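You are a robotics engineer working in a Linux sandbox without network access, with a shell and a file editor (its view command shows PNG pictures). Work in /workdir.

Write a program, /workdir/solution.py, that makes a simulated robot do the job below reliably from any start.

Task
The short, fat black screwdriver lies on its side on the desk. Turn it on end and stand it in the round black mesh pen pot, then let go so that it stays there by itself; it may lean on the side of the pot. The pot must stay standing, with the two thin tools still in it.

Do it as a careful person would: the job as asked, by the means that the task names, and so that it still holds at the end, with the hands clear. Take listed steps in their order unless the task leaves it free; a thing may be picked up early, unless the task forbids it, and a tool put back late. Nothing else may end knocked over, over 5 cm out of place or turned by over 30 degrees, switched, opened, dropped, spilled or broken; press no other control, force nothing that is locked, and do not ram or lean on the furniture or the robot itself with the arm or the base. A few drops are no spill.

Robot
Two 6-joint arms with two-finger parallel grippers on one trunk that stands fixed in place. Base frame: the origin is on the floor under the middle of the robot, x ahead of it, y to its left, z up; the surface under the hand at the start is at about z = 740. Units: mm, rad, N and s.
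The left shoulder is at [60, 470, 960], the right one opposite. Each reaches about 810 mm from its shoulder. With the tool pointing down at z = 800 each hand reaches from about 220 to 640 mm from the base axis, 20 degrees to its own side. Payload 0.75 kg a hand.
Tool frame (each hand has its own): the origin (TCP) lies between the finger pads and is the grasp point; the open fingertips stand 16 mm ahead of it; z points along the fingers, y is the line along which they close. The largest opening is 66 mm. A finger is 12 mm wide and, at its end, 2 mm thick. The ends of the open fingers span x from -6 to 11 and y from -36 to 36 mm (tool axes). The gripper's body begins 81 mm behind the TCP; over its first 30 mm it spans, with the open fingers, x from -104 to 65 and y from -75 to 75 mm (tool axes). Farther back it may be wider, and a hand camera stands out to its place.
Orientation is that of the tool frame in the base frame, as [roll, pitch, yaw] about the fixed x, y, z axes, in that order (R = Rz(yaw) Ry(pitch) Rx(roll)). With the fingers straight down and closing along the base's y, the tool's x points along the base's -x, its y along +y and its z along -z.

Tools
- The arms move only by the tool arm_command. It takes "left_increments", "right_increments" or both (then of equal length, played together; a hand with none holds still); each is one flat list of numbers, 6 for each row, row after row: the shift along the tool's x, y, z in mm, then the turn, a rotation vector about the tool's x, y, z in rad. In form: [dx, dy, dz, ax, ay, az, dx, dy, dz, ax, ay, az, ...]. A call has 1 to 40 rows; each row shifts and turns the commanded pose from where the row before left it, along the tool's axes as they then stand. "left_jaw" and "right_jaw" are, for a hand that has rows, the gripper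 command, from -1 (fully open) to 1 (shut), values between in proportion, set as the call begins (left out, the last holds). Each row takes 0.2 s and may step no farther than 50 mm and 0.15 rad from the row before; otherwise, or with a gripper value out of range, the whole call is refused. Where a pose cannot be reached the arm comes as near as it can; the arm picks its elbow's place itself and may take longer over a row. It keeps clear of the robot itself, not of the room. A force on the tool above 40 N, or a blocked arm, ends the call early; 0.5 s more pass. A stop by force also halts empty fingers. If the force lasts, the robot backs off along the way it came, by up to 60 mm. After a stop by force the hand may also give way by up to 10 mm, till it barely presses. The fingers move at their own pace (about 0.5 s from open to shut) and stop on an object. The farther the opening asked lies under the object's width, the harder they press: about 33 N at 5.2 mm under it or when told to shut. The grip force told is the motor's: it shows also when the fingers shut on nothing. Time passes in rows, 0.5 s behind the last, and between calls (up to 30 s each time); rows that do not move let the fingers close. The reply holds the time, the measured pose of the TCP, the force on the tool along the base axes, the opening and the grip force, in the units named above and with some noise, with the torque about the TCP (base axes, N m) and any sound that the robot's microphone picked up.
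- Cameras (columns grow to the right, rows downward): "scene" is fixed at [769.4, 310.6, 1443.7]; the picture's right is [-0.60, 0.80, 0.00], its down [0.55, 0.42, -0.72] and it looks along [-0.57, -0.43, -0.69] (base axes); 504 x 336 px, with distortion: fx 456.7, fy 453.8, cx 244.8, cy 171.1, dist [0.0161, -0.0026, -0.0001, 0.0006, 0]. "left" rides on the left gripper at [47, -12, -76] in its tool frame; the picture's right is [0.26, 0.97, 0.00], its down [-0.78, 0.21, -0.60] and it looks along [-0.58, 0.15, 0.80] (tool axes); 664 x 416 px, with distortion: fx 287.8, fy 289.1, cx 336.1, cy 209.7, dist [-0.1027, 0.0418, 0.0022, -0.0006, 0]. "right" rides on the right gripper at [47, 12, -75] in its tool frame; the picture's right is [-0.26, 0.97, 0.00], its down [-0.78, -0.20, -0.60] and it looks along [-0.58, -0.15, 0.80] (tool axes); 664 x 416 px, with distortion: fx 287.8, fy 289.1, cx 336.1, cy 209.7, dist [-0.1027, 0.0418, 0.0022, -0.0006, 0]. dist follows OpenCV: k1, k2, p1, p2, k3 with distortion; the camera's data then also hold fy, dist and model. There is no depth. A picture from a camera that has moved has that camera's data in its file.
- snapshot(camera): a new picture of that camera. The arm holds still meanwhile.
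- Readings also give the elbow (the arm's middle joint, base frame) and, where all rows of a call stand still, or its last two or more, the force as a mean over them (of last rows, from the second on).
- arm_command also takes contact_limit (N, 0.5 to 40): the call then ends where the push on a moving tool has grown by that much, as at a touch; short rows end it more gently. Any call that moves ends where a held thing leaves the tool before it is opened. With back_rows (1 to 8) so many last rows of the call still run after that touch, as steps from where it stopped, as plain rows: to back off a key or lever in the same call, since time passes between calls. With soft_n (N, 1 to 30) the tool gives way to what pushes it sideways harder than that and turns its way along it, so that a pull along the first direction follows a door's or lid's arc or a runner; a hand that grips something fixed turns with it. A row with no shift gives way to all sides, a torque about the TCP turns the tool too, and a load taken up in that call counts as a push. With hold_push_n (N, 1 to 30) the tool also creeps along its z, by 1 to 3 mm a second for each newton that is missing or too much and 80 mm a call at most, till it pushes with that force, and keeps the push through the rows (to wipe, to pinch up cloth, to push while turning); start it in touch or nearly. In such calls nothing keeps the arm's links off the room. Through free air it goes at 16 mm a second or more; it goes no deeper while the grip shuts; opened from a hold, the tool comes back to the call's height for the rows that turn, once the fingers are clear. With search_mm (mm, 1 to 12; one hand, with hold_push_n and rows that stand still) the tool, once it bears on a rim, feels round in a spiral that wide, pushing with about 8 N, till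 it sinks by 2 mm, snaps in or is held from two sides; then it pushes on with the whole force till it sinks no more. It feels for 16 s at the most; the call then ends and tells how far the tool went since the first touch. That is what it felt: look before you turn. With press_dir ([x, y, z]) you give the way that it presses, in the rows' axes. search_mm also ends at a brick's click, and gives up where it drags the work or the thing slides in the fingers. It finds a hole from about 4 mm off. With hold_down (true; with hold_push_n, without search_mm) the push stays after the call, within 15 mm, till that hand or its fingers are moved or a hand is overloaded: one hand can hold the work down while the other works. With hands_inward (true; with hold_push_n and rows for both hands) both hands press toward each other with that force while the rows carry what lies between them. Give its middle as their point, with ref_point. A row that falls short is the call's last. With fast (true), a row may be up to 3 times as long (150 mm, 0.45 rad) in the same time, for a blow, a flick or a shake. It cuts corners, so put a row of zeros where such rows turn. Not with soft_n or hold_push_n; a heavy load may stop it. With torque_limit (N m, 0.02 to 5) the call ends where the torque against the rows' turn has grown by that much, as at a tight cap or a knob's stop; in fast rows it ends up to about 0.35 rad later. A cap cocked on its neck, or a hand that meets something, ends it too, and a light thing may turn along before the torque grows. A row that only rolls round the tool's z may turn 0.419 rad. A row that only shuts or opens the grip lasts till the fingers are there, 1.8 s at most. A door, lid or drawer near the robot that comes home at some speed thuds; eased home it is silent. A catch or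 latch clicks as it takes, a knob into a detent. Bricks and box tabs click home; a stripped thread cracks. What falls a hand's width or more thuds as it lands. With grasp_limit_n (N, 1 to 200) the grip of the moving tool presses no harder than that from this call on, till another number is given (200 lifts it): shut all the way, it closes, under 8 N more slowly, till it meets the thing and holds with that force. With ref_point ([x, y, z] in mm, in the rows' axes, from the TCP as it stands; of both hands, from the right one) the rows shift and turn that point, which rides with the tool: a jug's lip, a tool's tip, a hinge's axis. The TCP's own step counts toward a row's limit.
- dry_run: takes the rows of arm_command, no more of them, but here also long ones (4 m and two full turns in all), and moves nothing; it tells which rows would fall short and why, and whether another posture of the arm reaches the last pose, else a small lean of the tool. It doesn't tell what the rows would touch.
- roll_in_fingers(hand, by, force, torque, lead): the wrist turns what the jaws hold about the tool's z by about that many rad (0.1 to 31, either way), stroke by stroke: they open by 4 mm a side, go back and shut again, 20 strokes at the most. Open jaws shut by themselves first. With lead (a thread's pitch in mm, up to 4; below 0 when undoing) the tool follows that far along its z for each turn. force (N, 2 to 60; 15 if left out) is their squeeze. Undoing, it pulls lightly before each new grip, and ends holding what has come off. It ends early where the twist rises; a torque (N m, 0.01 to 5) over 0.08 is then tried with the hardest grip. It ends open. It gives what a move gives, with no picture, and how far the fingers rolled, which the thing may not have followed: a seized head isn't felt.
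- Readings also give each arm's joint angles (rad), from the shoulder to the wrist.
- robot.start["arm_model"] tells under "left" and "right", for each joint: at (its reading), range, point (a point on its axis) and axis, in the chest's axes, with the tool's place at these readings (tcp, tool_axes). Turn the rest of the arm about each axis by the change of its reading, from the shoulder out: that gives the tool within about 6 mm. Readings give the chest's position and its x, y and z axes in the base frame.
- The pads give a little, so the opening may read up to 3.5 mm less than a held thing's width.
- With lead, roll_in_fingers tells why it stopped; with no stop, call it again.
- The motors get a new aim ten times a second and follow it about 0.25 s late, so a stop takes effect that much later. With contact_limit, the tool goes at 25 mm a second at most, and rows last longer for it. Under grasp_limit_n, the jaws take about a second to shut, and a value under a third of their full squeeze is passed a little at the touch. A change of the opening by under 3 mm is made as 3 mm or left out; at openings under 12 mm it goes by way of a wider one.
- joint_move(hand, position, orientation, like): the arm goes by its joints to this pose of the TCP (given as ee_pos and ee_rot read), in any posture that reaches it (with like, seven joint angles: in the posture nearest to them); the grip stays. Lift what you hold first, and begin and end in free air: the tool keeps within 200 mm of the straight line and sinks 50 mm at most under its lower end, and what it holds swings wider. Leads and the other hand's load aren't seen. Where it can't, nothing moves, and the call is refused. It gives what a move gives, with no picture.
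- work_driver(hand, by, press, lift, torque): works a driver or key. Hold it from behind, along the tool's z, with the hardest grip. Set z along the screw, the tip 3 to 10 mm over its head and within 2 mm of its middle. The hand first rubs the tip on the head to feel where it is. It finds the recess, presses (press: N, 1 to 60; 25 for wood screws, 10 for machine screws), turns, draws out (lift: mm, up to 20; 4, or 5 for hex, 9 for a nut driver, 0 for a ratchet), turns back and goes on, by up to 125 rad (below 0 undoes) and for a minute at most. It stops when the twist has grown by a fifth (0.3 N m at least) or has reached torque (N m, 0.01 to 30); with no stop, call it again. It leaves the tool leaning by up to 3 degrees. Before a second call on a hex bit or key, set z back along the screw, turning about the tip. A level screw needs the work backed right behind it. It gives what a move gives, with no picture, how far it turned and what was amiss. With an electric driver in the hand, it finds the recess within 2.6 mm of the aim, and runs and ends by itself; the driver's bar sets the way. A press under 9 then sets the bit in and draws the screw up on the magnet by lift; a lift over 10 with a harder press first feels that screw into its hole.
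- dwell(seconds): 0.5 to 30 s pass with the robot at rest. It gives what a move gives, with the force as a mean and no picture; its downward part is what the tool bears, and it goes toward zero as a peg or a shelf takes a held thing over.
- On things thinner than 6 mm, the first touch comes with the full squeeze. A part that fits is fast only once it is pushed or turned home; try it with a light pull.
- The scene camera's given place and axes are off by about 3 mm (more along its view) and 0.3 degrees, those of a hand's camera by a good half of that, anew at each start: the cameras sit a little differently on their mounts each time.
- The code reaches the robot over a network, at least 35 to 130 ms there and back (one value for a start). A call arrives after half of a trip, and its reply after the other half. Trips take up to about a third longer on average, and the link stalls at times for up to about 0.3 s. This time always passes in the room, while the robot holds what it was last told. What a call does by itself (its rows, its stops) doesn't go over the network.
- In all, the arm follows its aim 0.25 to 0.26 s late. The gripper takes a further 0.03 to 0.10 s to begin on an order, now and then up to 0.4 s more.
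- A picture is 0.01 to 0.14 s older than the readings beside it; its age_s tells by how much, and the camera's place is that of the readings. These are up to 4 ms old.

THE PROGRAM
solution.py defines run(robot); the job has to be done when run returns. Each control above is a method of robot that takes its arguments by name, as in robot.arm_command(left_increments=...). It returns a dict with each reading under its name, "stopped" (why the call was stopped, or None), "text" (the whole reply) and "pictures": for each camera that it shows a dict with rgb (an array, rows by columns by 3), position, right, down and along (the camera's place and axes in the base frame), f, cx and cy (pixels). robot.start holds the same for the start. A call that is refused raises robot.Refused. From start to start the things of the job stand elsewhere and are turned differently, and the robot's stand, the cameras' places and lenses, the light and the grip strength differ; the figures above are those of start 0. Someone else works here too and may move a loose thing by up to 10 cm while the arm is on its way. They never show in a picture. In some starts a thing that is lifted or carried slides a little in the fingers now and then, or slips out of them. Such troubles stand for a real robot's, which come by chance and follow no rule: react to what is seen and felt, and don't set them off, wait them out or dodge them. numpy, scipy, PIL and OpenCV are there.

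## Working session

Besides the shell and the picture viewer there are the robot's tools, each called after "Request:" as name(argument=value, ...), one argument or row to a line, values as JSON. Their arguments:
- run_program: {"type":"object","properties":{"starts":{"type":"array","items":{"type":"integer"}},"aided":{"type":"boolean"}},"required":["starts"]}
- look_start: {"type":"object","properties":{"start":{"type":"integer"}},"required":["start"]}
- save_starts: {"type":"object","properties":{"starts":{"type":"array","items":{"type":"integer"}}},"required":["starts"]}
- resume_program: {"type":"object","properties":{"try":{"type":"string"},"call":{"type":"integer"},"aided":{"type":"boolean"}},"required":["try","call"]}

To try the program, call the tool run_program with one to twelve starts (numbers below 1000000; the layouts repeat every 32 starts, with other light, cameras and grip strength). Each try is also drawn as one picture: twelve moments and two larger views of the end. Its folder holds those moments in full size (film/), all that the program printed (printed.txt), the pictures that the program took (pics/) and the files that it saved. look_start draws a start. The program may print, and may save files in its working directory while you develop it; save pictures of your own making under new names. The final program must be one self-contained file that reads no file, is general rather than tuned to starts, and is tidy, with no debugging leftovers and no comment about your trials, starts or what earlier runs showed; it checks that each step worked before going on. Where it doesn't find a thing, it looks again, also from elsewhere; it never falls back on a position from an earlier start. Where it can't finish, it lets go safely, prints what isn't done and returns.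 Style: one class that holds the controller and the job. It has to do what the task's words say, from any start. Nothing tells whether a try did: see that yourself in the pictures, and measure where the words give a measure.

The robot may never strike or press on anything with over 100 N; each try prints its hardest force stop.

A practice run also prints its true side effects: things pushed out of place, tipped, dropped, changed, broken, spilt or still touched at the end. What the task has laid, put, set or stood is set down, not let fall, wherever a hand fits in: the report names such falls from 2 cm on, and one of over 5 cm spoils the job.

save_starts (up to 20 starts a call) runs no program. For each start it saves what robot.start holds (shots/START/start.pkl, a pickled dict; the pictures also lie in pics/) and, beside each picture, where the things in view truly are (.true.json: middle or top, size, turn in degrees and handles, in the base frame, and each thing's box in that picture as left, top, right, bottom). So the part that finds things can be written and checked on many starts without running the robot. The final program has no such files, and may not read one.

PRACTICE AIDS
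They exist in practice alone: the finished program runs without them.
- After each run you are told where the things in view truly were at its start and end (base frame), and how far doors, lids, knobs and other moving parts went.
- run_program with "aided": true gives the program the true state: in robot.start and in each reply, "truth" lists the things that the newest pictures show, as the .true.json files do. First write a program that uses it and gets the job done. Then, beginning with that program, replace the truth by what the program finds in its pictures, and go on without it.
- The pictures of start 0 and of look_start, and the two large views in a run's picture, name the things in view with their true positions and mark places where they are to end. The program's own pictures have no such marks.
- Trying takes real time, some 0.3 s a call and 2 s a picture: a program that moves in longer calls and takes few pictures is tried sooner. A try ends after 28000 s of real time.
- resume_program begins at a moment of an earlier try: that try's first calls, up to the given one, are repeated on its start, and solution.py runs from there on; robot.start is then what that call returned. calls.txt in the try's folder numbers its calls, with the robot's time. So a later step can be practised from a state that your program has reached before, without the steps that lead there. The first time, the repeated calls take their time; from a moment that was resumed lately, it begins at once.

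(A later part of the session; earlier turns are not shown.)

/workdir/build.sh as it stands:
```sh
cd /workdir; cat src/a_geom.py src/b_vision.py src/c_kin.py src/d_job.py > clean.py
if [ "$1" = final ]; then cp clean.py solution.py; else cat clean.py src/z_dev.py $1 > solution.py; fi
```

```bash
cd /workdir && ./lg 24 1033 | sed -n 1,75p | grep -v -E "spot_pot|spot_driver scene" | cut -c1-150; echo; ./lg 24 63 | sed -n '/SURVEY/,$p' | cut -c1-150 | head -60
```

```text
 [0] TRUE drv [320.7 -205.9 756] tilt 0 pot [430 100] 0
PLAN ('right' (12 0 0))
 travel l t4.9 12 [289 330.9 1030.9] err [-1 1.8 0.9] 0.7 F [11.0 -7.7 2.4] w 65.9
 jaws right 60.0 60.0 0.1
 travel r t9.0 10 [335.2 -210.4 904] err [-0.8 1 0.8] 0.2 F [2.3 2.2 7.0] w 60.0
 [1] TRUE drv [320.7 -205.9 756] tilt 0 pot [430 100] 0
 #2 search spot_driver right[1] drv [337.8 -242.8 741.2] az -4 el -2 m 1.00 s 1.00 
 [2] TRUE drv [320.7 -205.9 756] tilt 0 pot [430 100] 0
 move r t12.9 5 [344.5 -242.6 807.8] err [-0.3 0.8 -0.4] 0.3 F [1.3 2.5 5.1] w 60.0
 [3] TRUE drv [320.7 -205.9 756] tilt 0 pot [430 100] 0
 #5 track pick_up right[3] drv [321 -226 741.3] az -2 el -4 m 1.00 s 1.00 d [-16.7 16.9 0.1]
 move r t14.5 4 [327.4 -228.4 775.3] err [1.3 -2.2 -0.7] 0.4 F [3.7 1.6 5.0] w 60.0
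 [4] TRUE drv [320.7 -205.9 756] tilt 0 pot [430 100] 0
 #6 track pick_up right[4] drv [320.7 -217.4 743] az -2 el -4 m 1.00 s 1.00 d [-0.3 8.6 1.7]
 move r t15.8 3 [322 -217.6 757.1] err [-2.6 -0.1 -0.4] 0.4 F [-8.6 -8.2 5.7] w 60.0
 [5] TRUE drv [320.7 -205.9 756] tilt 0 pot [430 100] 0
 #7 track pick_up right[5] drv [321.8 -213.4 743.8] az -2 el -4 m 1.00 s 1.00 d [1.1 4 0.7]
 jaws right 47.0 47.0 0.2
 move r t18.6 3 [325.2 -214.4 751.8] err [-0 -0.9 1.6] 0.2 F [-13.7 -13.6 12.6] w 47.8
 reach_down r t19.4 1 [325.6 -213.8 751.9] err [0.4 0.6 -1.5] 0.4 F [-3.1 -3.6 -7.2] w 47.0
 jaws right 0.0 34.6 24.4
 hold right [2.1 -0.2 9.3] [-81.8 0.3 -8.2]
 EXTRA 22.8 {'stopped in row 5 (right hand)': 'the held thing left the tool; the commanded pose is now the measured one'}
 move r t22.8 5 [324.3 -213.5 793.8] err [-1.5 -0.2 -3.6] 0.7 F [0.8 -0.3 0.6] w 0.0
Setback: the right arm stopped in row 5 (right hand): the held thing left the tool; the commanded pose is now the measured one
 jaws right 44.0 43.8 0.2
 move r t27.4 5 [335.8 -216.1 849.4] err [-1.3 -2.6 -2.9] 0.7 F [-2.3 -0.3 -8.7] w 43.8
 [6] TRUE drv [315.5 -206.9 756] tilt 22 pot [430 100] 0
PLAN ('right' (12 0 0))
 jaws right 60.0 59.8 0.1
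 travel r t31.7 4 [329.9 -212.1 900.7] err [-0.4 0.1 -2.5] 0.4 F [-0.5 -1.3 -8.3] w 59.8
 [7] TRUE drv [315.5 -206.9 756] tilt 22 pot [430 100] 0
 #10 search spot_driver right[7] drv [331.4 -243.7 742.8] az -1 el -3 m 1.00 s 1.00 
 [8] TRUE drv [315.5 -206.9 756] tilt 22 pot [430 100] 0
 move r t35.8 5 [339.5 -241.2 812.4] err [1 2.6 2.6] 0.4 F [2.8 3.1 5.1] w 59.8
 move r t36.6 1 [339.3 -243.7 808.5] err [0.8 0.1 -1.3] 0.0 F [1.9 1.6 3.4] w 59.8
 [9] TRUE drv [315.5 -206.9 756] tilt 22 pot [430 100] 0
 #13 track pick_up right[9] drv [316 -227.3 740.5] az 1 el -3 m 1.00 s 1.00 d [-15.4 16.4 -2.3]
 move r t38.1 4 [320.8 -227.7 776.8] err [-0.3 -0.5 1.6] 0.4 F [2.6 0.8 5.4] w 59.8
 [10] TRUE drv [315.5 -206.9 756] tilt 22 pot [430 100] 0
 #14 track pick_up right[10] drv [316.4 -219.5 742.7] az 2 el -4 m 1.00 s 1.00 d [0.4 7.8 2.2]
 move r t39.5 3 [319.1 -220.4 755.2] err [-1.2 -1 -2] 0.1 F [-8.4 -8.2 6.0] w 59.8
 [11] TRUE drv [315.5 -206.9 756] tilt 22 pot [430 100] 0
 #15 track pick_up right[11] drv [315.9 -215.4 744.2] az 2 el -4 m 1.00 s 1.00 d [-0.5 4.1 1.5]
 jaws right 47.0 46.9 0.0
 move r t42.0 2 [319 -216.9 752.3] err [-0.3 -1.6 1.7] 0.2 F [-8.5 -8.9 6.8] w 47.0
 jaws right 0.0 33.3 23.9
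 hold right [1.8 0.9 8.4] [-82.3 0.2 -7.7]
 EXTRA 45.4 {'stopped in row 5 (right hand)': 'the held thing left the tool; the commanded pose is now the measured one'}
 move r t45.4 5 [318.1 -216.9 794.8] err [-1.3 -0.7 -2.2] 0.3 F [-0.3 0.0 0.2] w 0.0
Setback: the right arm stopped in row 5 (right hand): the held thing left the tool; the commanded pose is now the measured one
 jaws right 44.0 44.5 0.0
 move r t50.3 6 [328.7 -217.4 848.3] err [-1.9 -1.3 -5.2] 0.7 F [-1.9 -0.8 -9.9] w 44.5
 [12] TRUE drv [313.7 -202.7 756] tilt 0 pot [430 100] 0
PLAN ('right' (12 -8 0))
 jaws right 56.0 55.5 0.1
 travel r t54.7 5 [330 -187.6 903.4] err [-1 -0.4 -0.3] 0.3 F [-10.1 -11.8 -1.4] w 55.5
 [13] TRUE drv [313.7 -202.7 756] tilt 0 pot [430 100] 0
 #18 search spot_driver right[13] drv [340.2 -239.6 746.3] az -1 el -2 m 1.00 s 1.00 
 [14] TRUE drv [313.7 -202.7 756] tilt 0 pot [430 100] 0
 move r t58.9 5 [349.7 -227 815.6] err [1.9 3.1 1] 0.6 F [1.4 3.2 4.9] w 55.5
 move r t59.6 1 [348.7 -229.7 814.6] err [0.9 0.4 0] 0.1 F [2.8 2.5 2.9] w 55.5
 [15] TRUE drv [313.7 -202.7 756] tilt 0 pot [430 100] 0

 SURVEY (np.float64(95.0) np.float64(1.0))
 move l t63.7 14 [425.6 121.5 964.8] err [0.5 -0.1 4.1] 0.3 F [-14.0 9.9 -5.0] w 32.5
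 move l t64.5 1 [426.5 122.3 961.1] err [1.4 0.7 0.4] 0.5 F [1.6 -0.8 5.5] w 32.5
 [16] TRUE drv [-7 11 919] tilt 85 pot [430 100] 0 [-11 8 803] [11 -8 803]
 #25 track check_hold left[16] drv [426.2 117.1 940.1] az 102 el -87 m 0.76 s 0.65 d [1.3 -0.8 0]
 hold left [2.3 0 21.5] [23.3 1.8 66.6]
 #26 track stand_in_pot left[16] pot [422.5 105.9 845] az 33 el 86 m 0.96 s 0.47 d [5 -10.8 11.1]
 move l t66.5 5 [429.9 114.4 927.3] err [1.9 -1.5 -0.7] 0.2 F [1.5 -1.6 5.2] w 32.5
 [17] TRUE drv [-6 0 885] tilt 80 pot [430 100] 0 [-11 8 803] [11 -8 803]
 #27 track check_hold left[17] drv [428.7 106.4 906.9] az -164 el -81 m 0.76 s 0.65 d [0.3 -0.8 -0.1]
 hold left [2.3 0 21.5] [23.3 1.8 66.6]
 #28 track stand_in_pot left[17] pot [425.3 105.3 845.2] az 38 el 85 m 0.94 s 0.45 d [2.8 -0.5 0.2]
 move l t68.4 4 [428.5 116 903.6] err [-0.8 1.2 0.4] 0.3 F [1.0 -2.2 5.2] w 32.5
 [18] TRUE drv [-8 2 861] tilt 80 pot [430 100] 0 [-11 8 803] [11 -8 803]
 #29 track check_hold left[18] drv [427.9 107.9 883.5] az -162 el -80 m 0.79 s 0.65 d [0.9 -0.6 0.1]
 hold left [1.6 0.9 21.6] [23.5 -3.4 66.2]
 #30 track stand_in_pot left[18] pot [428.1 105.5 845.1] az 40 el 85 m 0.79 s 0.53 d [2.8 0.2 -0.1]
 move l t70.4 5 [425 112.7 867] err [-1.6 -0.9 -0.2] 0.4 F [3.3 -0.2 4.5] w 32.5
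GAP 28.7 [422.0 98.0 826.0]
 [19] TRUE drv [-8 -2 825] tilt 86 pot [430 100] 0 [-11 8 803] [11 -8 803]
 lower l t71.2 1 [424.3 112.5 863.6] err [-0.4 0 0.6] 0.1 F [1.7 -1.0 4.7] w 32.5
 lower l t72.1 1 [423.8 111.3 858.6] err [-0.7 -1 -1] 0.3 F [2.1 -1.1 5.7] w 32.5
 lower l t72.9 1 [424.3 111.7 856.9] err [0.1 -0.3 2.3] 0.3 F [-1.6 1.8 4.9] w 32.5
 lower l t74.0 2 [422.9 113.2 851.1] err [-0 1.9 -1.9] 0.4 F [13.5 -9.9 -4.0] w 32.5
 lower l t74.7 1 [422.2 110.4 849.3] err [-0.3 -0.6 2.1] 0.3 F [0.4 -0.3 4.9] w 32.5
 lower l t75.7 2 [422.1 109.8 843.3] err [0.7 -0.3 -2.1] 0.4 F [11.7 -8.0 -4.3] w 32.5
 lower l t76.4 1 [423.3 109.9 842] err [2.3 0.1 2.7] 0.8 F [7.4 -3.7 5.6] w 32.5
 lower l t77.2 1 [422.5 109.1 841.9] err [1.6 -0.6 3.7] 0.6 F [2.2 0.0 9.7] w 32.5
 lower l t78.0 1 [419.4 108.6 838.3] err [-1.5 -1.1 0.3] 0.6 F [-1.3 -1.0 4.9] w 32.5
 lower l t78.7 1 [419.5 108.8 836.1] err [-1.1 -0.7 1.9] 0.2 F [0.0 2.0 12.9] w 32.5
 lower l t79.5 1 [420.1 108.7 830.5] err [-0.4 -0.6 -1.5] 0.2 F [0.3 -0.2 10.1] w 30.8
 lower l t80.3 1 [421.3 108.5 830.2] err [1.2 -0.5 3.7] 0.6 F [0.5 -2.0 14.7] w 30.8
 lower l t81.3 1 [421.5 108.4 830.2] err [1.4 -0.6 3.9] 0.6 F [-4.3 3.1 14.4] w 30.8
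 lower l t82.1 1 [420.1 111.1 830.2] err [-1.9 2.3 -7.9] 1.1 F [0.5 -1.9 -4.9] w 30.8
 [20] TRUE drv [5 -14 791] tilt 86 pot [414 107] 0 [-6 9 802] [25 -2 806]
GAP -8.4 [419.0 93.0 791.0]
 jaws left 39.8 37.4 0.1
 move l t85.9 9 [420.2 113.8 890] err [0.3 2.3 -11.6] 1.4 F [0.6 -0.4 -9.2] w 39.9
 move l t86.9 2 [419.5 110.4 901.4] err [-0.4 -1.1 -0.2] 0.3 F [6.6 -5.4 -5.6] w 39.9
 jaws left 66.0 65.8 0.0
 [21] TRUE drv [1 -13 791] tilt 87 pot [412 111] 0 [-7 9 802] [22 -8 806]
 #31 search spot_pot scene[21] pot [406.7 108.3 838.2] az -68 el 90 m 0.68 s 1.00 
 travel l t90.7 7 [351.1 169.4 907.9] err [3.2 -0.3 -0.3] 0.6 F [11.0 -11.1 -3.0] w 65.8
 [22] TRUE drv [1 -13 791] tilt 87 pot [412 111] 0 [-7 9 802] [22 -8 806]
 #32 search spot_pot left[22] pot [409 123.8 840] az 24 el 87 m 0.68 s 1.00 
 #33 search spot_pot left[22] pot [409.5 123.3 839.6] az 20 el 87 m 0.68 s 1.00 
 #34 search spot_pot left[22] pot [409.4 123.4 839.8] az 15 el 87 m 0.66 s 1.00 
BLOB 0.99
 travel l t93.6 10 [286.9 330.5 1033.1] err [-3.1 1.6 3.1] 0.7 F [9.3 -7.6 2.1] w 65.8
Done: the screwdriver stands in the pot.
```

```bash
cd /workdir && for d in runs/01[1-9]_* runs/02*; do [ -f $d/dev.txt ] || continue; n=$(grep -c "^Setback.*\(held thing left\|has lost the\)" $d/dev.txt); g=$(grep "jaws right 0.0" $d/dev.txt | awk '{printf "%s/%s ",$4,$5}'); h=$(grep -A1 "jaws right 0.0" $d/dev.txt | grep hold | sed 's/.*right \[\([^]]*\)\].*/\1/' | awk '{printf "z%s ",$3}'); [ $n -gt 0 ] && echo "$d slips $n  $g $h"; done; echo; for d in runs/01[3-9]_* runs/02*; do [ -f $d/dev.txt ] || continue; n=$(grep -c "^Setback.*\(held thing left\|has lost the\)" $d/dev.txt); g=$(grep "jaws right 0.0" $d/dev.txt | awk '{printf "%s/%s ",$4,$5}'); h=$(grep -A1 "jaws right 0.0" $d/dev.txt | grep hold | sed 's/.*right \[\([^]]*\)\].*/\1/'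 | awk '{printf "z%s ",$3}'); [ $n -eq 0 ] && echo "${d#runs/} $g $h"; done | tr '\n' ';'
```

```text
runs/011_start4 slips 2  35.4/32.7 34.0/32.7 34.3/32.5  z7.3 z6.8 z4.6 
runs/013_start23 slips 1  33.9/26.2 34.7/26.2  z4.6 z4.9 
runs/013_start26 slips 1  32.5/29.0 29.6/28.6  z7.2 z12.5 
runs/014_start28 slips 1  35.2/30.5 32.9/31.0  z9.9 z9.9 
runs/016_start40 slips 1  33.9/21.6 32.7/20.5  z8.1 z8.6 
runs/017_start32 slips 1  34.2/21.0 34.6/20.4  z4.2 z4.9 
runs/024_start1033 slips 2  34.6/24.4 33.3/23.9 33.4/24.3  z9.3 z8.4 z8.9 

013_start19 34.1/33.5  z5.1 ;013_start20 33.1/29.9  z6.9 ;013_start21 35.7/22.6  z7.6 ;013_start22 32.8/33.1  z9.7 ;013_start24 33.1/24.3  z3.9 ;013_start25 34.6/29.9  z8.2 ;014_start26 32.8/29.0  z7. ;014_start27 33.5/32.9  z5.1 ;014_start29 33.1/32.6  z5.2 ;014_start30 32.9/31.6  z7.5 ;014_start31 34.4/33.3  z7.1 ;015_start26 33.6/29.0  z7.6 ;016_start33 33.1/25.9  z4.9 ;016_start34 32.8/33.3  z4.8 ;016_start35 33.8/20.8  z9.4 ;016_start37 33.6/33.0  z5.6 ;016_start41 35.3/29.5 34.6/30.0  z7.4 z6.3 ;016_start43 34.6/32.8 33.2/33.3  z13.6 z5.9 ;016_start44 32.3/31.2  z6.1 ;017_start36 33.6/33.5  z5.8 ;017_start38 34.1/27.4  z6.5 ;017_start39 32.9/32.9  z5.3 ;017_start41 35.3/30.3  z6.5 ;017_start42 33.3/31.8  z5.2 ;018_start32 34.4/20.6  z5.4 ;018_start36 33.8/32.4  z6. ;018_start38 34.1/28.2  z6.4 ;018_start39 32.7/33.3  z6.8 ;018_start41 35.3/29.8  z6.1 ;018_start42 33.4/31.8  z6.4 ;020_start1033 33.9/23.4  z7.4 ;023_start1033 30.4/23.6 30.2/23.4 30.2/23.8  z9.9 z9.1 z9.9 ;023_start105 34.6/32.9 33.0/33.6  z11.6 z8. ;023_start35 34.4/21.0 33.0/21.0  z13.6 z6.4 ;023_start43 34.6/33.4  z13.7 ;023_start73 34.2/33.3  z7.1 ;024_start105 34.6/32.6  z11.5 ;024_start137 35.1/32.6  z7.6 ;024_start169 35.1/30.3  z8.3 ;024_start201 34.4/24.3  z6.8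 ;024_start63 35.0/29.4  z7.6 ;
```

```bash
cd /workdir && sh build.sh final && python3 -c "import solution" && awk 'length>120' solution.py; grep -n -E "open\(|pickle|truth|import " solution.py; python3 -m pyflakes solution.py 2>&1 | head; wc -l solution.py; cp solution.py v3_final.py
```

```text
9:import itertools
11:import cv2
12:import numpy as np
13:from scipy.spatial.transform import Rotation
python3.13: No module named pyflakes
980 solution.py
```

Request:
run_program(
  starts=[2049,2050,2052,2053,2055,2056,2057,2058,2060,2061,2063,2064],
  aided=false,
)

```text
start 2049: the program ran to its end; ended at 87 s after 72 calls; force stops 0; side effects: none; picture: runs/025_start2049/film.png
truly, at the start (base frame, mm): stubby screwdriver middle [301.0, -182.0, 756.0], turned 105.0 degrees; pen pot middle [380.0, 50.0, 789.0], turned 90.0 degrees; fibreglass brush middle [369.0, 58.0, 803.0], turned 90.0 degrees; pin vice middle [391.0, 42.0, 803.0], turned 90.0 degrees; axle punch middle [572.0, 54.0, 746.0], turned 117.0 degrees; brass wheel gauge middle [579.0, -8.0, 745.0], turned 78.0 degrees; black tool tray middle [600.0, 24.0, 749.0], turned 95.0 degrees; lid middle [540.0, -450.0, 813.0], turned 90.0 degrees; tweezer arm middle [622.0, 23.0, 747.0], turned to 0.0 degrees (shut 0.0, open 5.0); steel tweezers middle [627.0, 25.0, 747.0], turned 99.0 degrees; jeweller's screwdriver middle [576.0, -134.0, 746.0], turned 93.0 degrees; tin of grey paint middle [540.0, -450.0, 775.0], turned 90.0 degrees; jeweller's screwdriver middle [600.0, -120.0, 746.0], turned 97.0 degrees; jeweller's screwdriver middle [628.0, -135.0, 746.0], turned 91.0 degrees
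truly, at the end (base frame, mm): stubby screwdriver middle [366.0, 47.0, 792.0], turned -117.0 degrees; pen pot middle [372.0, 56.0, 789.0], turned 85.0 degrees; spray bottle trigger middle [377.0, 625.0, 965.0], turned to -0.0 degrees (shut 0.0, open 20.0); lid middle [540.0, -450.0, 813.0], turned 90.0 degrees; spray bottle middle [340.0, 625.0, 875.0], turned 180.0 degrees; fibreglass brush middle [362.0, 69.0, 803.0], turned 84.0 degrees; glue bottle cap middle [510.0, -550.0, 820.0], turned 90.0 degrees; pin vice middle [389.0, 47.0, 803.0], turned 108.0 degrees; tin of grey paint middle [540.0, -450.0, 775.0], turned 90.0 degrees; glue bottle middle [510.0, -550.0, 783.0], turned 90.0 degrees; rubber stamp middle [600.0, 510.0, 779.0], turned 90.0 degrees; jeweller's screwdriver middle [576.0, -134.0, 746.0], turned 93.0 degrees
truly, parts that move: tweezer arm turns from 0 (shut) to 5 (open) degrees: 0 at the start, 0 to 0 on the way, 0 at the end; spray bottle trigger turns from 0 (shut) to 20 (open) degrees: -0 at the start, -0 to -0 on the way, -0 at the end; right catch of the spares tub turns from 0 (shut) to 90 (open) degrees: -0 at the start, -0 to -0 on the way, -0 at the end; left catch of the spares tub turns from 0 (shut) to 90 (open) degrees: -0 at the start, -0 to -0 on the way, -0 at the end
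Done: the screwdriver stands in the pot.

start 2050: the program ran to its end; ended at 95 s after 74 calls; force stops 0; side effects: none; picture: runs/025_start2050/film.png
truly, at the start (base frame, mm): stubby screwdriver middle [266.0, -123.0, 756.0], turned 180.0 degrees; pen pot middle [380.0, 100.0, 789.0], turned 90.0 degrees; fibreglass brush middle [369.0, 109.0, 803.0], turned 90.0 degrees; pin vice middle [391.0, 92.0, 803.0], turned 90.0 degrees; lid middle [540.0, -400.0, 813.0], turned 90.0 degrees; tin of grey paint middle [540.0, -400.0, 775.0], turned 90.0 degrees; jeweller's screwdriver middle [576.0, -84.0, 746.0], turned 93.0 degrees; jeweller's screwdriver middle [600.0, -69.0, 746.0], turned 97.0 degrees; jeweller's screwdriver middle [628.0, -85.0, 746.0], turned 91.0 degrees; axle punch middle [572.0, 104.0, 746.0], turned 117.0 degrees; brass wheel gauge middle [579.0, 42.0, 745.0], turned 78.0 degrees; jeweller's screwdriver middle [651.0, -62.0, 746.0], turned 98.0 degrees; spares tub lid middle [706.0, -215.0, 771.0], turned 95.0 degrees; black tool tray middle [600.0, 74.0, 749.0], turned 95.0 degrees; right catch of the spares tub middle [700.0, -149.0, 763.0], turned to -0.0 degrees (shut 0.0, open 90.0); art brush middle [650.0, -385.0, 745.0], turned 98.0 degrees
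truly, at the end (base frame, mm): stubby screwdriver middle [370.0, 100.0, 792.0], turned -121.0 degrees; pen pot middle [375.0, 107.0, 789.0], turned 86.0 degrees; fibreglass brush middle [365.0, 121.0, 803.0], turned 82.0 degrees; lid middle [540.0, -400.0, 813.0], turned 90.0 degrees; pin vice middle [392.0, 97.0, 804.0], turned 106.0 degrees; glue bottle cap middle [510.0, -500.0, 820.0], turned 90.0 degrees; tin of grey paint middle [540.0, -400.0, 775.0], turned 90.0 degrees; glue bottle middle [510.0, -500.0, 783.0], turned 90.0 degrees; degreaser bottle cap middle [370.0, -700.0, 872.0], turned 102.0 degrees; bottle of degreaser middle [370.0, -700.0, 808.0], turned 102.0 degrees
truly, parts that move: right catch of the spares tub turns from 0 (shut) to 90 (open) degrees: -0 at the start, -0 to -0 on the way, -0 at the end; tweezer arm turns from 0 (shut) to 5 (open) degrees: 0 at the start, 0 to 0 on the way, 0 at the end; left catch of the spares tub turns from 0 (shut) to 90 (open) degrees: -0 at the start, -0 to -0 on the way, -0 at the end
Done: the screwdriver stands in the pot.

start 2052: the program ran to its end; ended at 95 s after 74 calls; force stops 0; side effects: none; picture: runs/025_start2052/film.png
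truly, at the start (base frame, mm): stubby screwdriver middle [309.0, -212.0, 756.0], turned -109.0 degrees; pen pot middle [430.0, 50.0, 789.0], turned 90.0 degrees; fibreglass brush middle [419.0, 58.0, 803.0], turned 90.0 degrees; pin vice middle [441.0, 42.0, 803.0], turned 90.0 degrees; lid middle [590.0, -450.0, 813.0], turned 90.0 degrees
truly, at the end (base frame, mm): stubby screwdriver middle [425.0, 55.0, 792.0], turned -154.0 degrees; pen pot middle [428.0, 56.0, 789.0], turned 88.0 degrees; spray bottle trigger middle [427.0, 625.0, 965.0], turned to -0.0 degrees (shut 0.0, open 20.0); spray bottle middle [390.0, 625.0, 875.0], turned 180.0 degrees; fibreglass brush middle [410.0, 66.0, 804.0], turned 83.0 degrees; lid middle [590.0, -450.0, 813.0], turned 90.0 degrees; pin vice middle [444.0, 45.0, 804.0], turned 78.0 degrees; glue bottle cap middle [560.0, -550.0, 820.0], turned 90.0 degrees; tin of grey paint middle [590.0, -450.0, 775.0], turned 90.0 degrees; glue bottle middle [560.0, -550.0, 783.0], turned 90.0 degrees
truly, parts that move: spray bottle trigger turns from 0 (shut) to 20 (open) degrees: -0 at the start, -0 to -0 on the way, -0 at the end; tweezer arm turns from 0 (shut) to 5 (open) degrees: 0 at the start, 0 to 0 on the way, 0 at the end; right catch of the spares tub turns from 0 (shut) to 90 (open) degrees: -0 at the start, -0 to -0 on the way, -0 at the end
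Done: the screwdriver stands in the pot.

start 2053: the program ran to its end; ended at 91 s after 75 calls; force stops 0; side effects: none; picture: runs/025_start2053/film.png
truly, at the start (base frame, mm): stubby screwdriver middle [455.0, -163.0, 756.0], turned 57.0 degrees; pen pot middle [430.0, 100.0, 789.0], turned 90.0 degrees; fibreglass brush middle [419.0, 109.0, 803.0], turned 90.0 degrees; pin vice middle [441.0, 92.0, 803.0], turned 90.0 degrees; axle punch middle [622.0, 104.0, 746.0], turned 117.0 degrees; brass wheel gauge middle [629.0, 42.0, 745.0], turned 78.0 degrees; black tool tray middle [650.0, 74.0, 749.0], turned 95.0 degrees; lid middle [590.0, -400.0, 813.0], turned 90.0 degrees; tweezer arm middle [672.0, 73.0, 747.0], turned to 0.0 degrees (shut 0.0, open 5.0)
truly, at the end (base frame, mm): stubby screwdriver middle [430.0, 109.0, 792.0], turned -137.0 degrees; pen pot middle [432.0, 112.0, 789.0], turned 94.0 degrees; fibreglass brush middle [416.0, 121.0, 804.0], turned 115.0 degrees; pin vice middle [448.0, 100.0, 804.0], turned 91.0 degrees; lid middle [590.0, -400.0, 813.0], turned 90.0 degrees; glue bottle cap middle [560.0, -500.0, 820.0], turned 90.0 degrees; tin of grey paint middle [590.0, -400.0, 775.0], turned 90.0 degrees; glue bottle middle [560.0, -500.0, 783.0], turned 90.0 degrees; degreaser bottle cap middle [420.0, -700.0, 872.0], turned 102.0 degrees
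truly, parts that move: tweezer arm turns from 0 (shut) to 5 (open) degrees: 0 at the start, 0 to 0 on the way, 0 at the end; right catch of the spares tub turns from 0 (shut) to 90 (open) degrees: -0 at the start, -0 to -0 on the way, -0 at the end
Done: the screwdriver stands in the pot.

start 2055: the program ran to its end; ended at 95 s after 74 calls; force stops 0; side effects: none; picture: runs/025_start2055/film.png
truly, at the start (base frame, mm): stubby screwdriver middle [328.0, -176.0, 756.0], turned 104.0 degrees; pen pot middle [380.0, 150.0, 789.0], turned 90.0 degrees; fibreglass brush middle [369.0, 158.0, 803.0], turned 90.0 degrees; pin vice middle [391.0, 142.0, 803.0], turned 90.0 degrees; lid middle [540.0, -350.0, 813.0], turned 90.0 degrees; jeweller's screwdriver middle [576.0, -34.0, 746.0], turned 93.0 degrees; tin of grey paint middle [540.0, -350.0, 775.0], turned 90.0 degrees; jeweller's screwdriver middle [600.0, -20.0, 746.0], turned 97.0 degrees; jeweller's screwdriver middle [628.0, -35.0, 746.0], turned 91.0 degrees; brass wheel gauge middle [579.0, 92.0, 745.0], turned 78.0 degrees; jeweller's screwdriver middle [651.0, -12.0, 746.0], turned 98.0 degrees
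truly, at the end (base frame, mm): stubby screwdriver middle [377.0, 159.0, 792.0], turned -127.0 degrees; pen pot middle [378.0, 161.0, 789.0], turned 88.0 degrees; fibreglass brush middle [361.0, 169.0, 803.0], turned 94.0 degrees; pin vice middle [397.0, 150.0, 804.0], turned 101.0 degrees; glue bottle cap middle [510.0, -450.0, 820.0], turned 90.0 degrees; lid middle [540.0, -350.0, 813.0], turned 90.0 degrees; glue bottle middle [510.0, -450.0, 783.0], turned 90.0 degrees; tin of grey paint middle [540.0, -350.0, 775.0], turned 90.0 degrees; degreaser bottle cap middle [370.0, -650.0, 872.0], turned 102.0 degrees; bottle of degreaser middle [370.0, -650.0, 808.0], turned 102.0 degrees; spray bottle trigger middle [377.0, 725.0, 965.0], turned to -0.0 degrees (shut 0.0, open 20.0); axle punch middle [572.0, 154.0, 746.0], turned 117.0 degrees; spray bottle middle [340.0, 725.0, 875.0], turned 180.0 degrees
truly, parts that move: spray bottle trigger turns from 0 (shut) to 20 (open) degrees: -0 at the start, -0 to -0 on the way, -0 at the end; right catch of the spares tub turns from 0 (shut) to 90 (open) degrees: -0 at the start, -0 to -0 on the way, -0 at the end; tweezer arm turns from 0 (shut) to 5 (open) degrees: 0 at the start, 0 to 0 on the way, 0 at the end
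Done: the screwdriver stands in the pot.

start 2056: the program ran to its end; ended at 148 s after 138 calls; force stops 0; side effects: none; picture: runs/025_start2056/film.png
truly, at the start (base frame, mm): stubby screwdriver middle [428.0, -8.0, 756.0], turned -13.0 degrees; pen pot middle [380.0, 150.0, 789.0], turned 90.0 degrees; fibreglass brush middle [369.0, 158.0, 803.0], turned 90.0 degrees; pin vice middle [391.0, 142.0, 803.0], turned 90.0 degrees; jeweller's screwdriver middle [576.0, -34.0, 746.0], turned 93.0 degrees; lid middle [540.0, -350.0, 813.0], turned 90.0 degrees; jeweller's screwdriver middle [600.0, -20.0, 746.0], turned 97.0 degrees
truly, at the end (base frame, mm): stubby screwdriver middle [371.0, 155.0, 792.0], turned -141.0 degrees; pen pot middle [375.0, 157.0, 789.0], turned 89.0 degrees; fibreglass brush middle [357.0, 166.0, 804.0], turned 82.0 degrees; pin vice middle [392.0, 148.0, 804.0], turned 82.0 degrees; glue bottle cap middle [510.0, -450.0, 820.0], turned 90.0 degrees; lid middle [540.0, -350.0, 813.0], turned 90.0 degrees; glue bottle middle [510.0, -450.0, 783.0], turned 90.0 degrees; degreaser bottle cap middle [370.0, -650.0, 872.0], turned 102.0 degrees; tin of grey paint middle [540.0, -350.0, 775.0], turned 90.0 degrees; bottle of degreaser middle [370.0, -650.0, 808.0], turned 102.0 degrees; axle punch middle [572.0, 154.0, 746.0], turned 117.0 degrees
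truly, parts that move: spray bottle trigger turns from 0 (shut) to 20 (open) degrees: -0 at the start, -0 to -0 on the way, -0 at the end; tweezer arm turns from 0 (shut) to 5 (open) degrees: 0 at the start, 0 to 0 on the way, 0 at the end; right catch of the spares tub turns from 0 (shut) to 90 (open) degrees: -0 at the start, -0 to -0 on the way, -0 at the end
Setback: the right arm stopped in row 8 (right hand): the held thing left the tool; the commanded pose is now the measured one
Setback: the right arm stopped in row 5 (right hand): the held thing left the tool; the commanded pose is now the measured one
Setback: the right arm stopped in row 5 (right hand): the held thing left the tool; the commanded pose is now the measured one
Done: the screwdriver stands in the pot.

start 2057: the program ran to its end; ended at 89 s after 81 calls; force stops 0; side effects: none; picture: runs/025_start2057/film.png
truly, at the start (base frame, mm): stubby screwdriver middle [341.0, -209.0, 756.0], turned -9.0 degrees; pen pot middle [430.0, 100.0, 789.0], turned 90.0 degrees; fibreglass brush middle [419.0, 109.0, 803.0], turned 90.0 degrees; pin vice middle [441.0, 92.0, 803.0], turned 90.0 degrees; lid middle [590.0, -400.0, 813.0], turned 90.0 degrees
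truly, at the end (base frame, mm): stubby screwdriver middle [426.0, 109.0, 792.0], turned -158.0 degrees; pen pot middle [428.0, 109.0, 789.0], turned 86.0 degrees; fibreglass brush middle [412.0, 118.0, 804.0], turned 85.0 degrees; pin vice middle [444.0, 96.0, 804.0], turned 95.0 degrees; lid middle [590.0, -400.0, 813.0], turned 90.0 degrees; glue bottle cap middle [560.0, -500.0, 820.0], turned 90.0 degrees; tin of grey paint middle [590.0, -400.0, 775.0], turned 90.0 degrees; glue bottle middle [560.0, -500.0, 783.0], turned 90.0 degrees; degreaser bottle cap middle [420.0, -700.0, 872.0], turned 102.0 degrees
truly, parts that move: right catch of the spares tub turns from 0 (shut) to 90 (open) degrees: -0 at the start, -0 to -0 on the way, -0 at the end; tweezer arm turns from 0 (shut) to 5 (open) degrees: 0 at the start, 0 to 0 on the way, 0 at the end
Done: the screwdriver stands in the pot.

start 2058: the program ran to its end; ended at 96 s after 76 calls; force stops 0; side effects: none; picture: runs/025_start2058/film.png
truly, at the start (base frame, mm): stubby screwdriver middle [315.0, -78.0, 756.0], turned 148.0 degrees; pen pot middle [380.0, 100.0, 789.0], turned 90.0 degrees; fibreglass brush middle [369.0, 109.0, 803.0], turned 90.0 degrees; pin vice middle [391.0, 92.0, 803.0], turned 90.0 degrees; jeweller's screwdriver middle [576.0, -84.0, 746.0], turned 93.0 degrees; axle punch middle [572.0, 104.0, 746.0], turned 117.0 degrees; jeweller's screwdriver middle [600.0, -69.0, 746.0], turned 97.0 degrees; brass wheel gauge middle [579.0, 42.0, 745.0], turned 78.0 degrees; jeweller's screwdriver middle [628.0, -85.0, 746.0], turned 91.0 degrees; black tool tray middle [600.0, 74.0, 749.0], turned 95.0 degrees; lid middle [540.0, -400.0, 813.0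], turned 90.0 degrees; tweezer arm middle [622.0, 73.0, 747.0], turned to 0.0 degrees (shut 0.0, open 5.0); jeweller's screwdriver middle [651.0, -62.0, 746.0], turned 98.0 degrees; steel tweezers middle [627.0, 76.0, 747.0], turned 99.0 degrees; tin of grey paint middle [540.0, -400.0, 775.0], turned 90.0 degrees
truly, at the end (base frame, mm): stubby screwdriver middle [377.0, 111.0, 792.0], turned -143.0 degrees; pen pot middle [378.0, 113.0, 789.0], turned 93.0 degrees; fibreglass brush middle [361.0, 120.0, 804.0], turned 86.0 degrees; pin vice middle [397.0, 104.0, 804.0], turned 84.0 degrees; lid middle [540.0, -400.0, 813.0], turned 90.0 degrees; glue bottle cap middle [510.0, -500.0, 820.0], turned 90.0 degrees; tin of grey paint middle [540.0, -400.0, 775.0], turned 90.0 degrees; glue bottle middle [510.0, -500.0, 783.0], turned 90.0 degrees; degreaser bottle cap middle [370.0, -700.0, 872.0], turned 102.0 degrees; bottle of degreaser middle [370.0, -700.0, 808.0], turned 102.0 degrees
truly, parts that move: tweezer arm turns from 0 (shut) to 5 (open) degrees: 0 at the start, 0 to 0 on the way, 0 at the end; right catch of the spares tub turns from 0 (shut) to 90 (open) degrees: -0 at the start, -0 to -0 on the way, -0 at the end; left catch of the spares tub turns from 0 (shut) to 90 (open) degrees: -0 at the start, -0 to -0 on the way, -0 at the end
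Done: the screwdriver stands in the pot.

start 2060: the program ran to its end; ended at 92 s after 74 calls; force stops 0; side effects: none; picture: runs/025_start2060/film.png
truly, at the start (base frame, mm): stubby screwdriver middle [403.0, -79.0, 756.0], turned 136.0 degrees; pen pot middle [380.0, 100.0, 789.0], turned 90.0 degrees; fibreglass brush middle [369.0, 108.0, 803.0], turned 90.0 degrees; pin vice middle [391.0, 92.0, 803.0], turned 90.0 degrees; jeweller's screwdriver middle [576.0, -84.0, 746.0], turned 93.0 degrees; jeweller's screwdriver middle [600.0, -70.0, 746.0], turned 97.0 degrees; axle punch middle [572.0, 104.0, 746.0], turned 117.0 degrees; jeweller's screwdriver middle [628.0, -85.0, 746.0], turned 91.0 degrees; brass wheel gauge middle [579.0, 42.0, 745.0], turned 78.0 degrees
truly, at the end (base frame, mm): stubby screwdriver middle [380.0, 108.0, 792.0], turned -129.0 degrees; pen pot middle [382.0, 108.0, 789.0], turned 90.0 degrees; fibreglass brush middle [363.0, 115.0, 804.0], turned 106.0 degrees; lid middle [540.0, -400.0, 813.0], turned 90.0 degrees; pin vice middle [400.0, 99.0, 804.0], turned 81.0 degrees; glue bottle cap middle [510.0, -500.0, 820.0], turned 90.0 degrees; tin of grey paint middle [540.0, -400.0, 775.0], turned 90.0 degrees; glue bottle middle [510.0, -500.0, 783.0], turned 90.0 degrees; spray bottle middle [340.0, 675.0, 875.0], turned 180.0 degrees; degreaser bottle cap middle [370.0, -700.0, 872.0], turned 102.0 degrees; bottle of degreaser middle [370.0, -700.0, 808.0], turned 102.0 degrees
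truly, parts that move: tweezer arm turns from 0 (shut) to 5 (open) degrees: 0 at the start, 0 to 0 on the way, 0 at the end; right catch of the spares tub turns from 0 (shut) to 90 (open) degrees: -0 at the start, -0 to -0 on the way, -0 at the end; spray bottle trigger turns from 0 (shut) to 20 (open) degrees: -0 at the start, -0 to -0 on the way, -0 at the end
Done: the screwdriver stands in the pot.

start 2061: the program ran to its end; ended at 114 s after 102 calls; force stops 0; side effects: none; picture: runs/025_start2061/film.png
truly, at the start (base frame, mm): stubby screwdriver middle [323.0, -12.0, 756.0], turned -120.0 degrees; pen pot middle [430.0, 100.0, 789.0], turned 90.0 degrees; fibreglass brush middle [419.0, 108.0, 803.0], turned 90.0 degrees; pin vice middle [441.0, 92.0, 803.0], turned 90.0 degrees; axle punch middle [622.0, 104.0, 746.0], turned 117.0 degrees
truly, at the end (base frame, mm): stubby screwdriver middle [422.0, 102.0, 792.0], turned -10.0 degrees; pen pot middle [420.0, 103.0, 789.0], turned 89.0 degrees; fibreglass brush middle [404.0, 115.0, 804.0], turned 92.0 degrees; pin vice middle [437.0, 95.0, 803.0], turned 78.0 degrees; lid middle [590.0, -400.0, 813.0], turned 90.0 degrees; glue bottle cap middle [560.0, -500.0, 820.0], turned 90.0 degrees; tin of grey paint middle [590.0, -400.0, 775.0], turned 90.0 degrees; glue bottle middle [560.0, -500.0, 783.0], turned 90.0 degrees; degreaser bottle cap middle [420.0, -700.0, 872.0], turned 102.0 degrees
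truly, parts that move: tweezer arm turns from 0 (shut) to 5 (open) degrees: 0 at the start, 0 to 0 on the way, 0 at the end
Setback: the right arm stopped in row 1 (right hand): the held thing left the tool; the commanded pose is now the measured one
Done: the screwdriver stands in the pot.

start 2063: the program ran to its end; ended at 88 s after 71 calls; force stops 0; side effects: none; picture: runs/025_start2063/film.png
truly, at the start (base frame, mm): stubby screwdriver middle [379.0, -192.0, 756.0], turned -91.0 degrees; pen pot middle [380.0, 50.0, 789.0], turned 90.0 degrees; fibreglass brush middle [369.0, 58.0, 803.0], turned 90.0 degrees; pin vice middle [391.0, 42.0, 803.0], turned 90.0 degrees; axle punch middle [572.0, 54.0, 746.0], turned 117.0 degrees; brass wheel gauge middle [579.0, -8.0, 745.0], turned 78.0 degrees; black tool tray middle [600.0, 24.0, 749.0], turned 95.0 degrees; tweezer arm middle [622.0, 23.0, 747.0], turned to 0.0 degrees (shut 0.0, open 5.0); lid middle [540.0, -450.0, 813.0], turned 90.0 degrees; steel tweezers middle [627.0, 25.0, 747.0], turned 99.0 degrees; jeweller's screwdriver middle [576.0, -134.0, 746.0], turned 93.0 degrees; jeweller's screwdriver middle [600.0, -120.0, 746.0], turned 97.0 degrees; tin of grey paint middle [540.0, -450.0, 775.0], turned 90.0 degrees; glue bottle cap middle [510.0, -550.0, 820.0], turned 90.0 degrees; jeweller's screwdriver middle [628.0, -135.0, 746.0], turned 91.0 degrees; jeweller's screwdriver middle [651.0, -112.0, 746.0], turned 98.0 degrees
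truly, at the end (base frame, mm): stubby screwdriver middle [377.0, 57.0, 792.0], turned -131.0 degrees; pen pot middle [378.0, 59.0, 789.0], turned 88.0 degrees; spray bottle trigger middle [377.0, 625.0, 965.0], turned to -0.0 degrees (shut 0.0, open 20.0); lid middle [540.0, -450.0, 813.0], turned 90.0 degrees; fibreglass brush middle [363.0, 69.0, 804.0], turned 117.0 degrees; spray bottle middle [340.0, 625.0, 875.0], turned 180.0 degrees; glue bottle cap middle [510.0, -550.0, 820.0], turned 90.0 degrees; pin vice middle [396.0, 49.0, 804.0], turned 58.0 degrees; tin of grey paint middle [540.0, -450.0, 775.0], turned 90.0 degrees; glue bottle middle [510.0, -550.0, 783.0], turned 90.0 degrees; small screw middle [550.0, 202.0, 744.0], turned -53.0 degrees; jeweller's screwdriver middle [576.0, -134.0, 746.0], turned 93.0 degrees; rubber stamp middle [600.0, 510.0, 779.0], turned 90.0 degrees
truly, parts that move: tweezer arm turns from 0 (shut) to 5 (open) degrees: 0 at the start, 0 to 0 on the way, 0 at the end; spray bottle trigger turns from 0 (shut) to 20 (open) degrees: -0 at the start, -0 to -0 on the way, -0 at the end; right catch of the spares tub turns from 0 (shut) to 90 (open) degrees: -0 at the start, -0 to -0 on the way, -0 at the end
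Done: the screwdriver stands in the pot.

start 2064: the program ran to its end; ended at 87 s after 75 calls; force stops 0; side effects: none; picture: runs/025_start2064/film.png
truly, at the start (base frame, mm): stubby screwdriver middle [348.0, -176.0, 756.0], turned 52.0 degrees; pen pot middle [380.0, 100.0, 789.0], turned 90.0 degrees; fibreglass brush middle [369.0, 109.0, 803.0], turned 90.0 degrees; pin vice middle [391.0, 92.0, 803.0], turned 90.0 degrees; axle punch middle [572.0, 104.0, 746.0], turned 117.0 degrees; brass wheel gauge middle [579.0, 42.0, 745.0], turned 78.0 degrees; black tool tray middle [600.0, 74.0, 749.0], turned 95.0 degrees; jeweller's screwdriver middle [576.0, -84.0, 746.0], turned 93.0 degrees; lid middle [540.0, -400.0, 813.0], turned 90.0 degrees; tweezer arm middle [622.0, 73.0, 747.0], turned to 0.0 degrees (shut 0.0, open 5.0); steel tweezers middle [627.0, 76.0, 747.0], turned 99.0 degrees; jeweller's screwdriver middle [600.0, -69.0, 746.0], turned 97.0 degrees; tin of grey paint middle [540.0, -400.0, 775.0], turned 90.0 degrees; jeweller's screwdriver middle [628.0, -85.0, 746.0], turned 91.0 degrees; jeweller's screwdriver middle [651.0, -62.0, 746.0], turned 98.0 degrees
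truly, at the end (base frame, mm): stubby screwdriver middle [373.0, 109.0, 792.0], turned -139.0 degrees; pen pot middle [376.0, 111.0, 789.0], turned 93.0 degrees; fibreglass brush middle [357.0, 119.0, 804.0], turned 105.0 degrees; pin vice middle [394.0, 102.0, 804.0], turned 83.0 degrees; lid middle [540.0, -400.0, 813.0], turned 90.0 degrees; glue bottle cap middle [510.0, -500.0, 820.0], turned 90.0 degrees; spray bottle trigger middle [376.0, 675.0, 965.0], turned to -0.0 degrees (shut 0.0, open 20.0); tin of grey paint middle [540.0, -400.0, 775.0], turned 90.0 degrees; glue bottle middle [510.0, -500.0, 783.0], turned 90.0 degrees; spray bottle middle [340.0, 675.0, 875.0], turned -180.0 degrees; degreaser bottle cap middle [370.0, -700.0, 872.0], turned 102.0 degrees; bottle of degreaser middle [370.0, -700.0, 808.0], turned 102.0 degrees
truly, parts that move: tweezer arm turns from 0 (shut) to 5 (open) degrees: 0 at the start, 0 to 0 on the way, 0 at the end; spray bottle trigger turns from 0 (shut) to 20 (open) degrees: -0 at the start, -0 to -0 on the way, -0 at the end; right catch of the spares tub turns from 0 (shut) to 90 (open) degrees: -0 at the start, -0 to -0 on the way, -0 at the end; left catch of the spares tub turns from 0 (shut) to 90 (open) degrees: -0 at the start, -0 to -0 on the way, -0 at the end
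Done: the screwdriver stands in the pot.
```

View /workdir/runs/025_start2056/film.png

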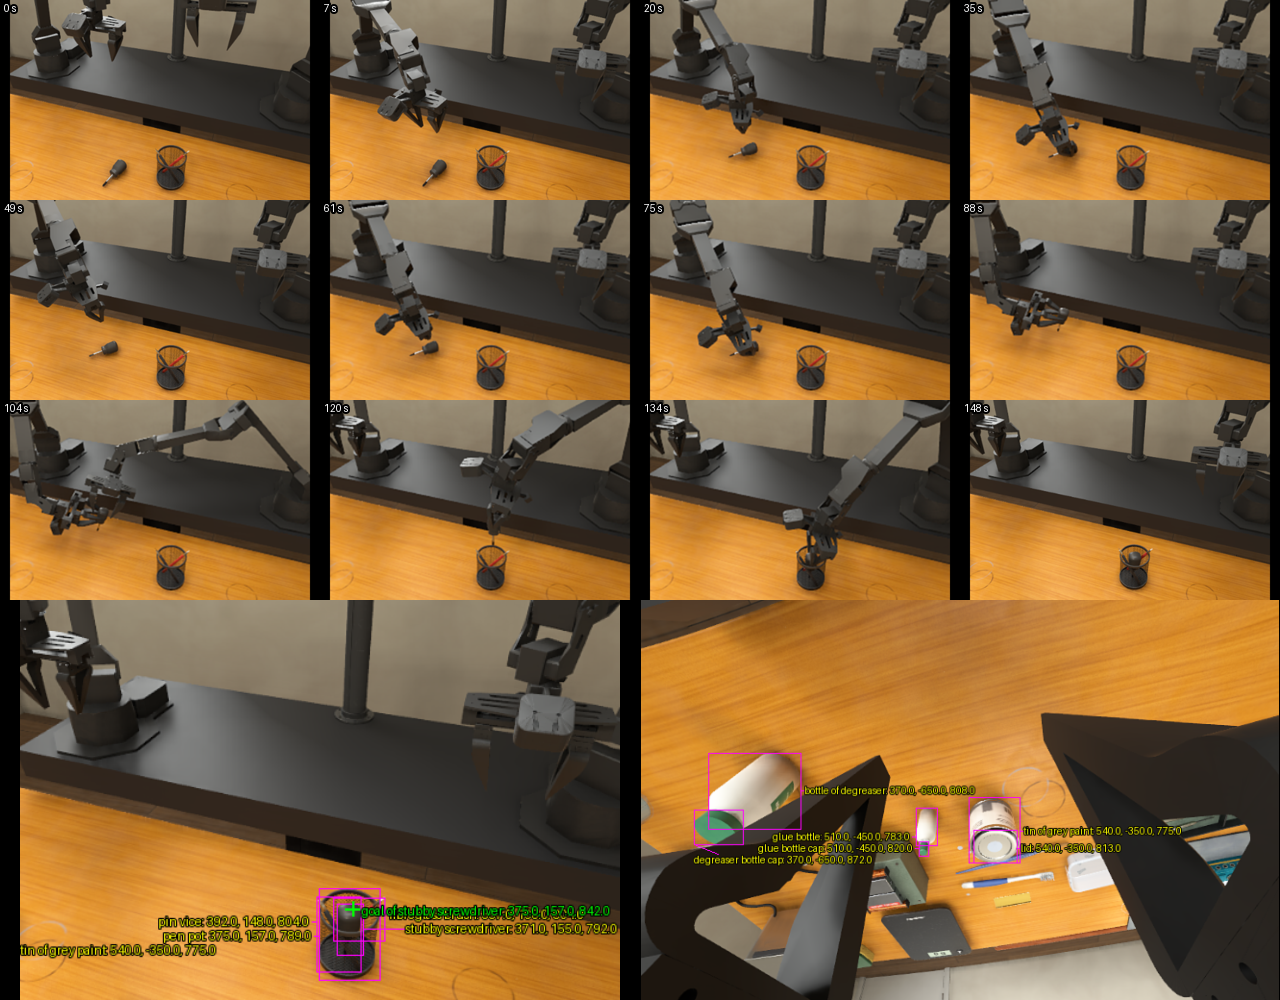

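```bash
cd /workdir && cut -c1-170 runs/025_start2056/calls.txt | head -45; ls runs/025_start2056/pics | grep png | tr '\n' ' '; echo; ls runs/025_start2061/pics | grep png | tr '\n' ' '; grep -n -i "left the tool" -B3 runs/025_start2061/calls.txt | cut -c1-200
```

```text
1 0.1 s snapshot
2 2.8 s arm_command
3 4.3 s arm_command
4 6.7 s arm_command
5 6.8 s snapshot
6 7.2 s snapshot
7 9.1 s arm_command
8 9.2 s snapshot
9 10.4 s arm_command
10 10.4 s snapshot
11 11.7 s arm_command
12 11.7 s snapshot
13 13.1 s arm_command
14 14.1 s arm_command
15 15.5 s arm_command
16 17.0 s arm_command
17 17.1 s snapshot
18 20.2 s arm_command
19 21.8 s dwell
20 23.3 s arm_command
21 25.1 s arm_command
22 25.1 s snapshot
23 27.1 s arm_command
24 28.9 s arm_command
25 28.9 s snapshot
26 29.3 s snapshot
27 31.4 s arm_command
28 32.3 s arm_command
29 32.3 s snapshot
30 33.5 s arm_command
31 33.6 s snapshot
32 34.8 s arm_command
33 34.9 s snapshot
34 36.3 s arm_command
35 37.2 s arm_command
36 38.6 s arm_command
37 40.7 s arm_command
38 42.2 s dwell
39 43.6 s arm_command
40 45.2 s arm_command
41 45.2 s snapshot
42 47.2 s arm_command
43 48.6 s arm_command
44 48.7 s snapshot
45 49.0 s snapshot
000_left.png 000_right.png 000_scene.png 001_scene.png 006_right.png 007_scene.png 009_right.png 011_right.png 013_right.png 019_right.png 025_scene.png 028_right.png 029_scene.png 032_right.png 034_right.png 037_right.png 046_scene.png 049_right.png 050_scene.png 052_right.png 055_right.png 058_right.png 067_scene.png 070_right.png 071_scene.png 073_right.png 076_right.png 079_right.png 085_right.png 090_right.png 096_left.png 099_left.png 104_left.png 107_left.png 111_left.png 115_left.png 119_scene.png 121_left.png 124_left.png 128_left.png 131_left.png 153_scene.png 155_left.png 
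000_left.png 000_right.png 000_scene.png 001_scene.png 006_right.png 007_scene.png 011_right.png 016_right.png 018_right.png 026_right.png 035_scene.png 038_right.png 039_scene.png 042_right.png 044_right.png 047_right.png 053_right.png 057_right.png 062_left.png 065_left.png 069_left.png 071_left.png 073_left.png 078_left.png 082_scene.png 084_left.png 088_left.png 091_left.png 093_left.png 116_scene.png 118_left.png 
```

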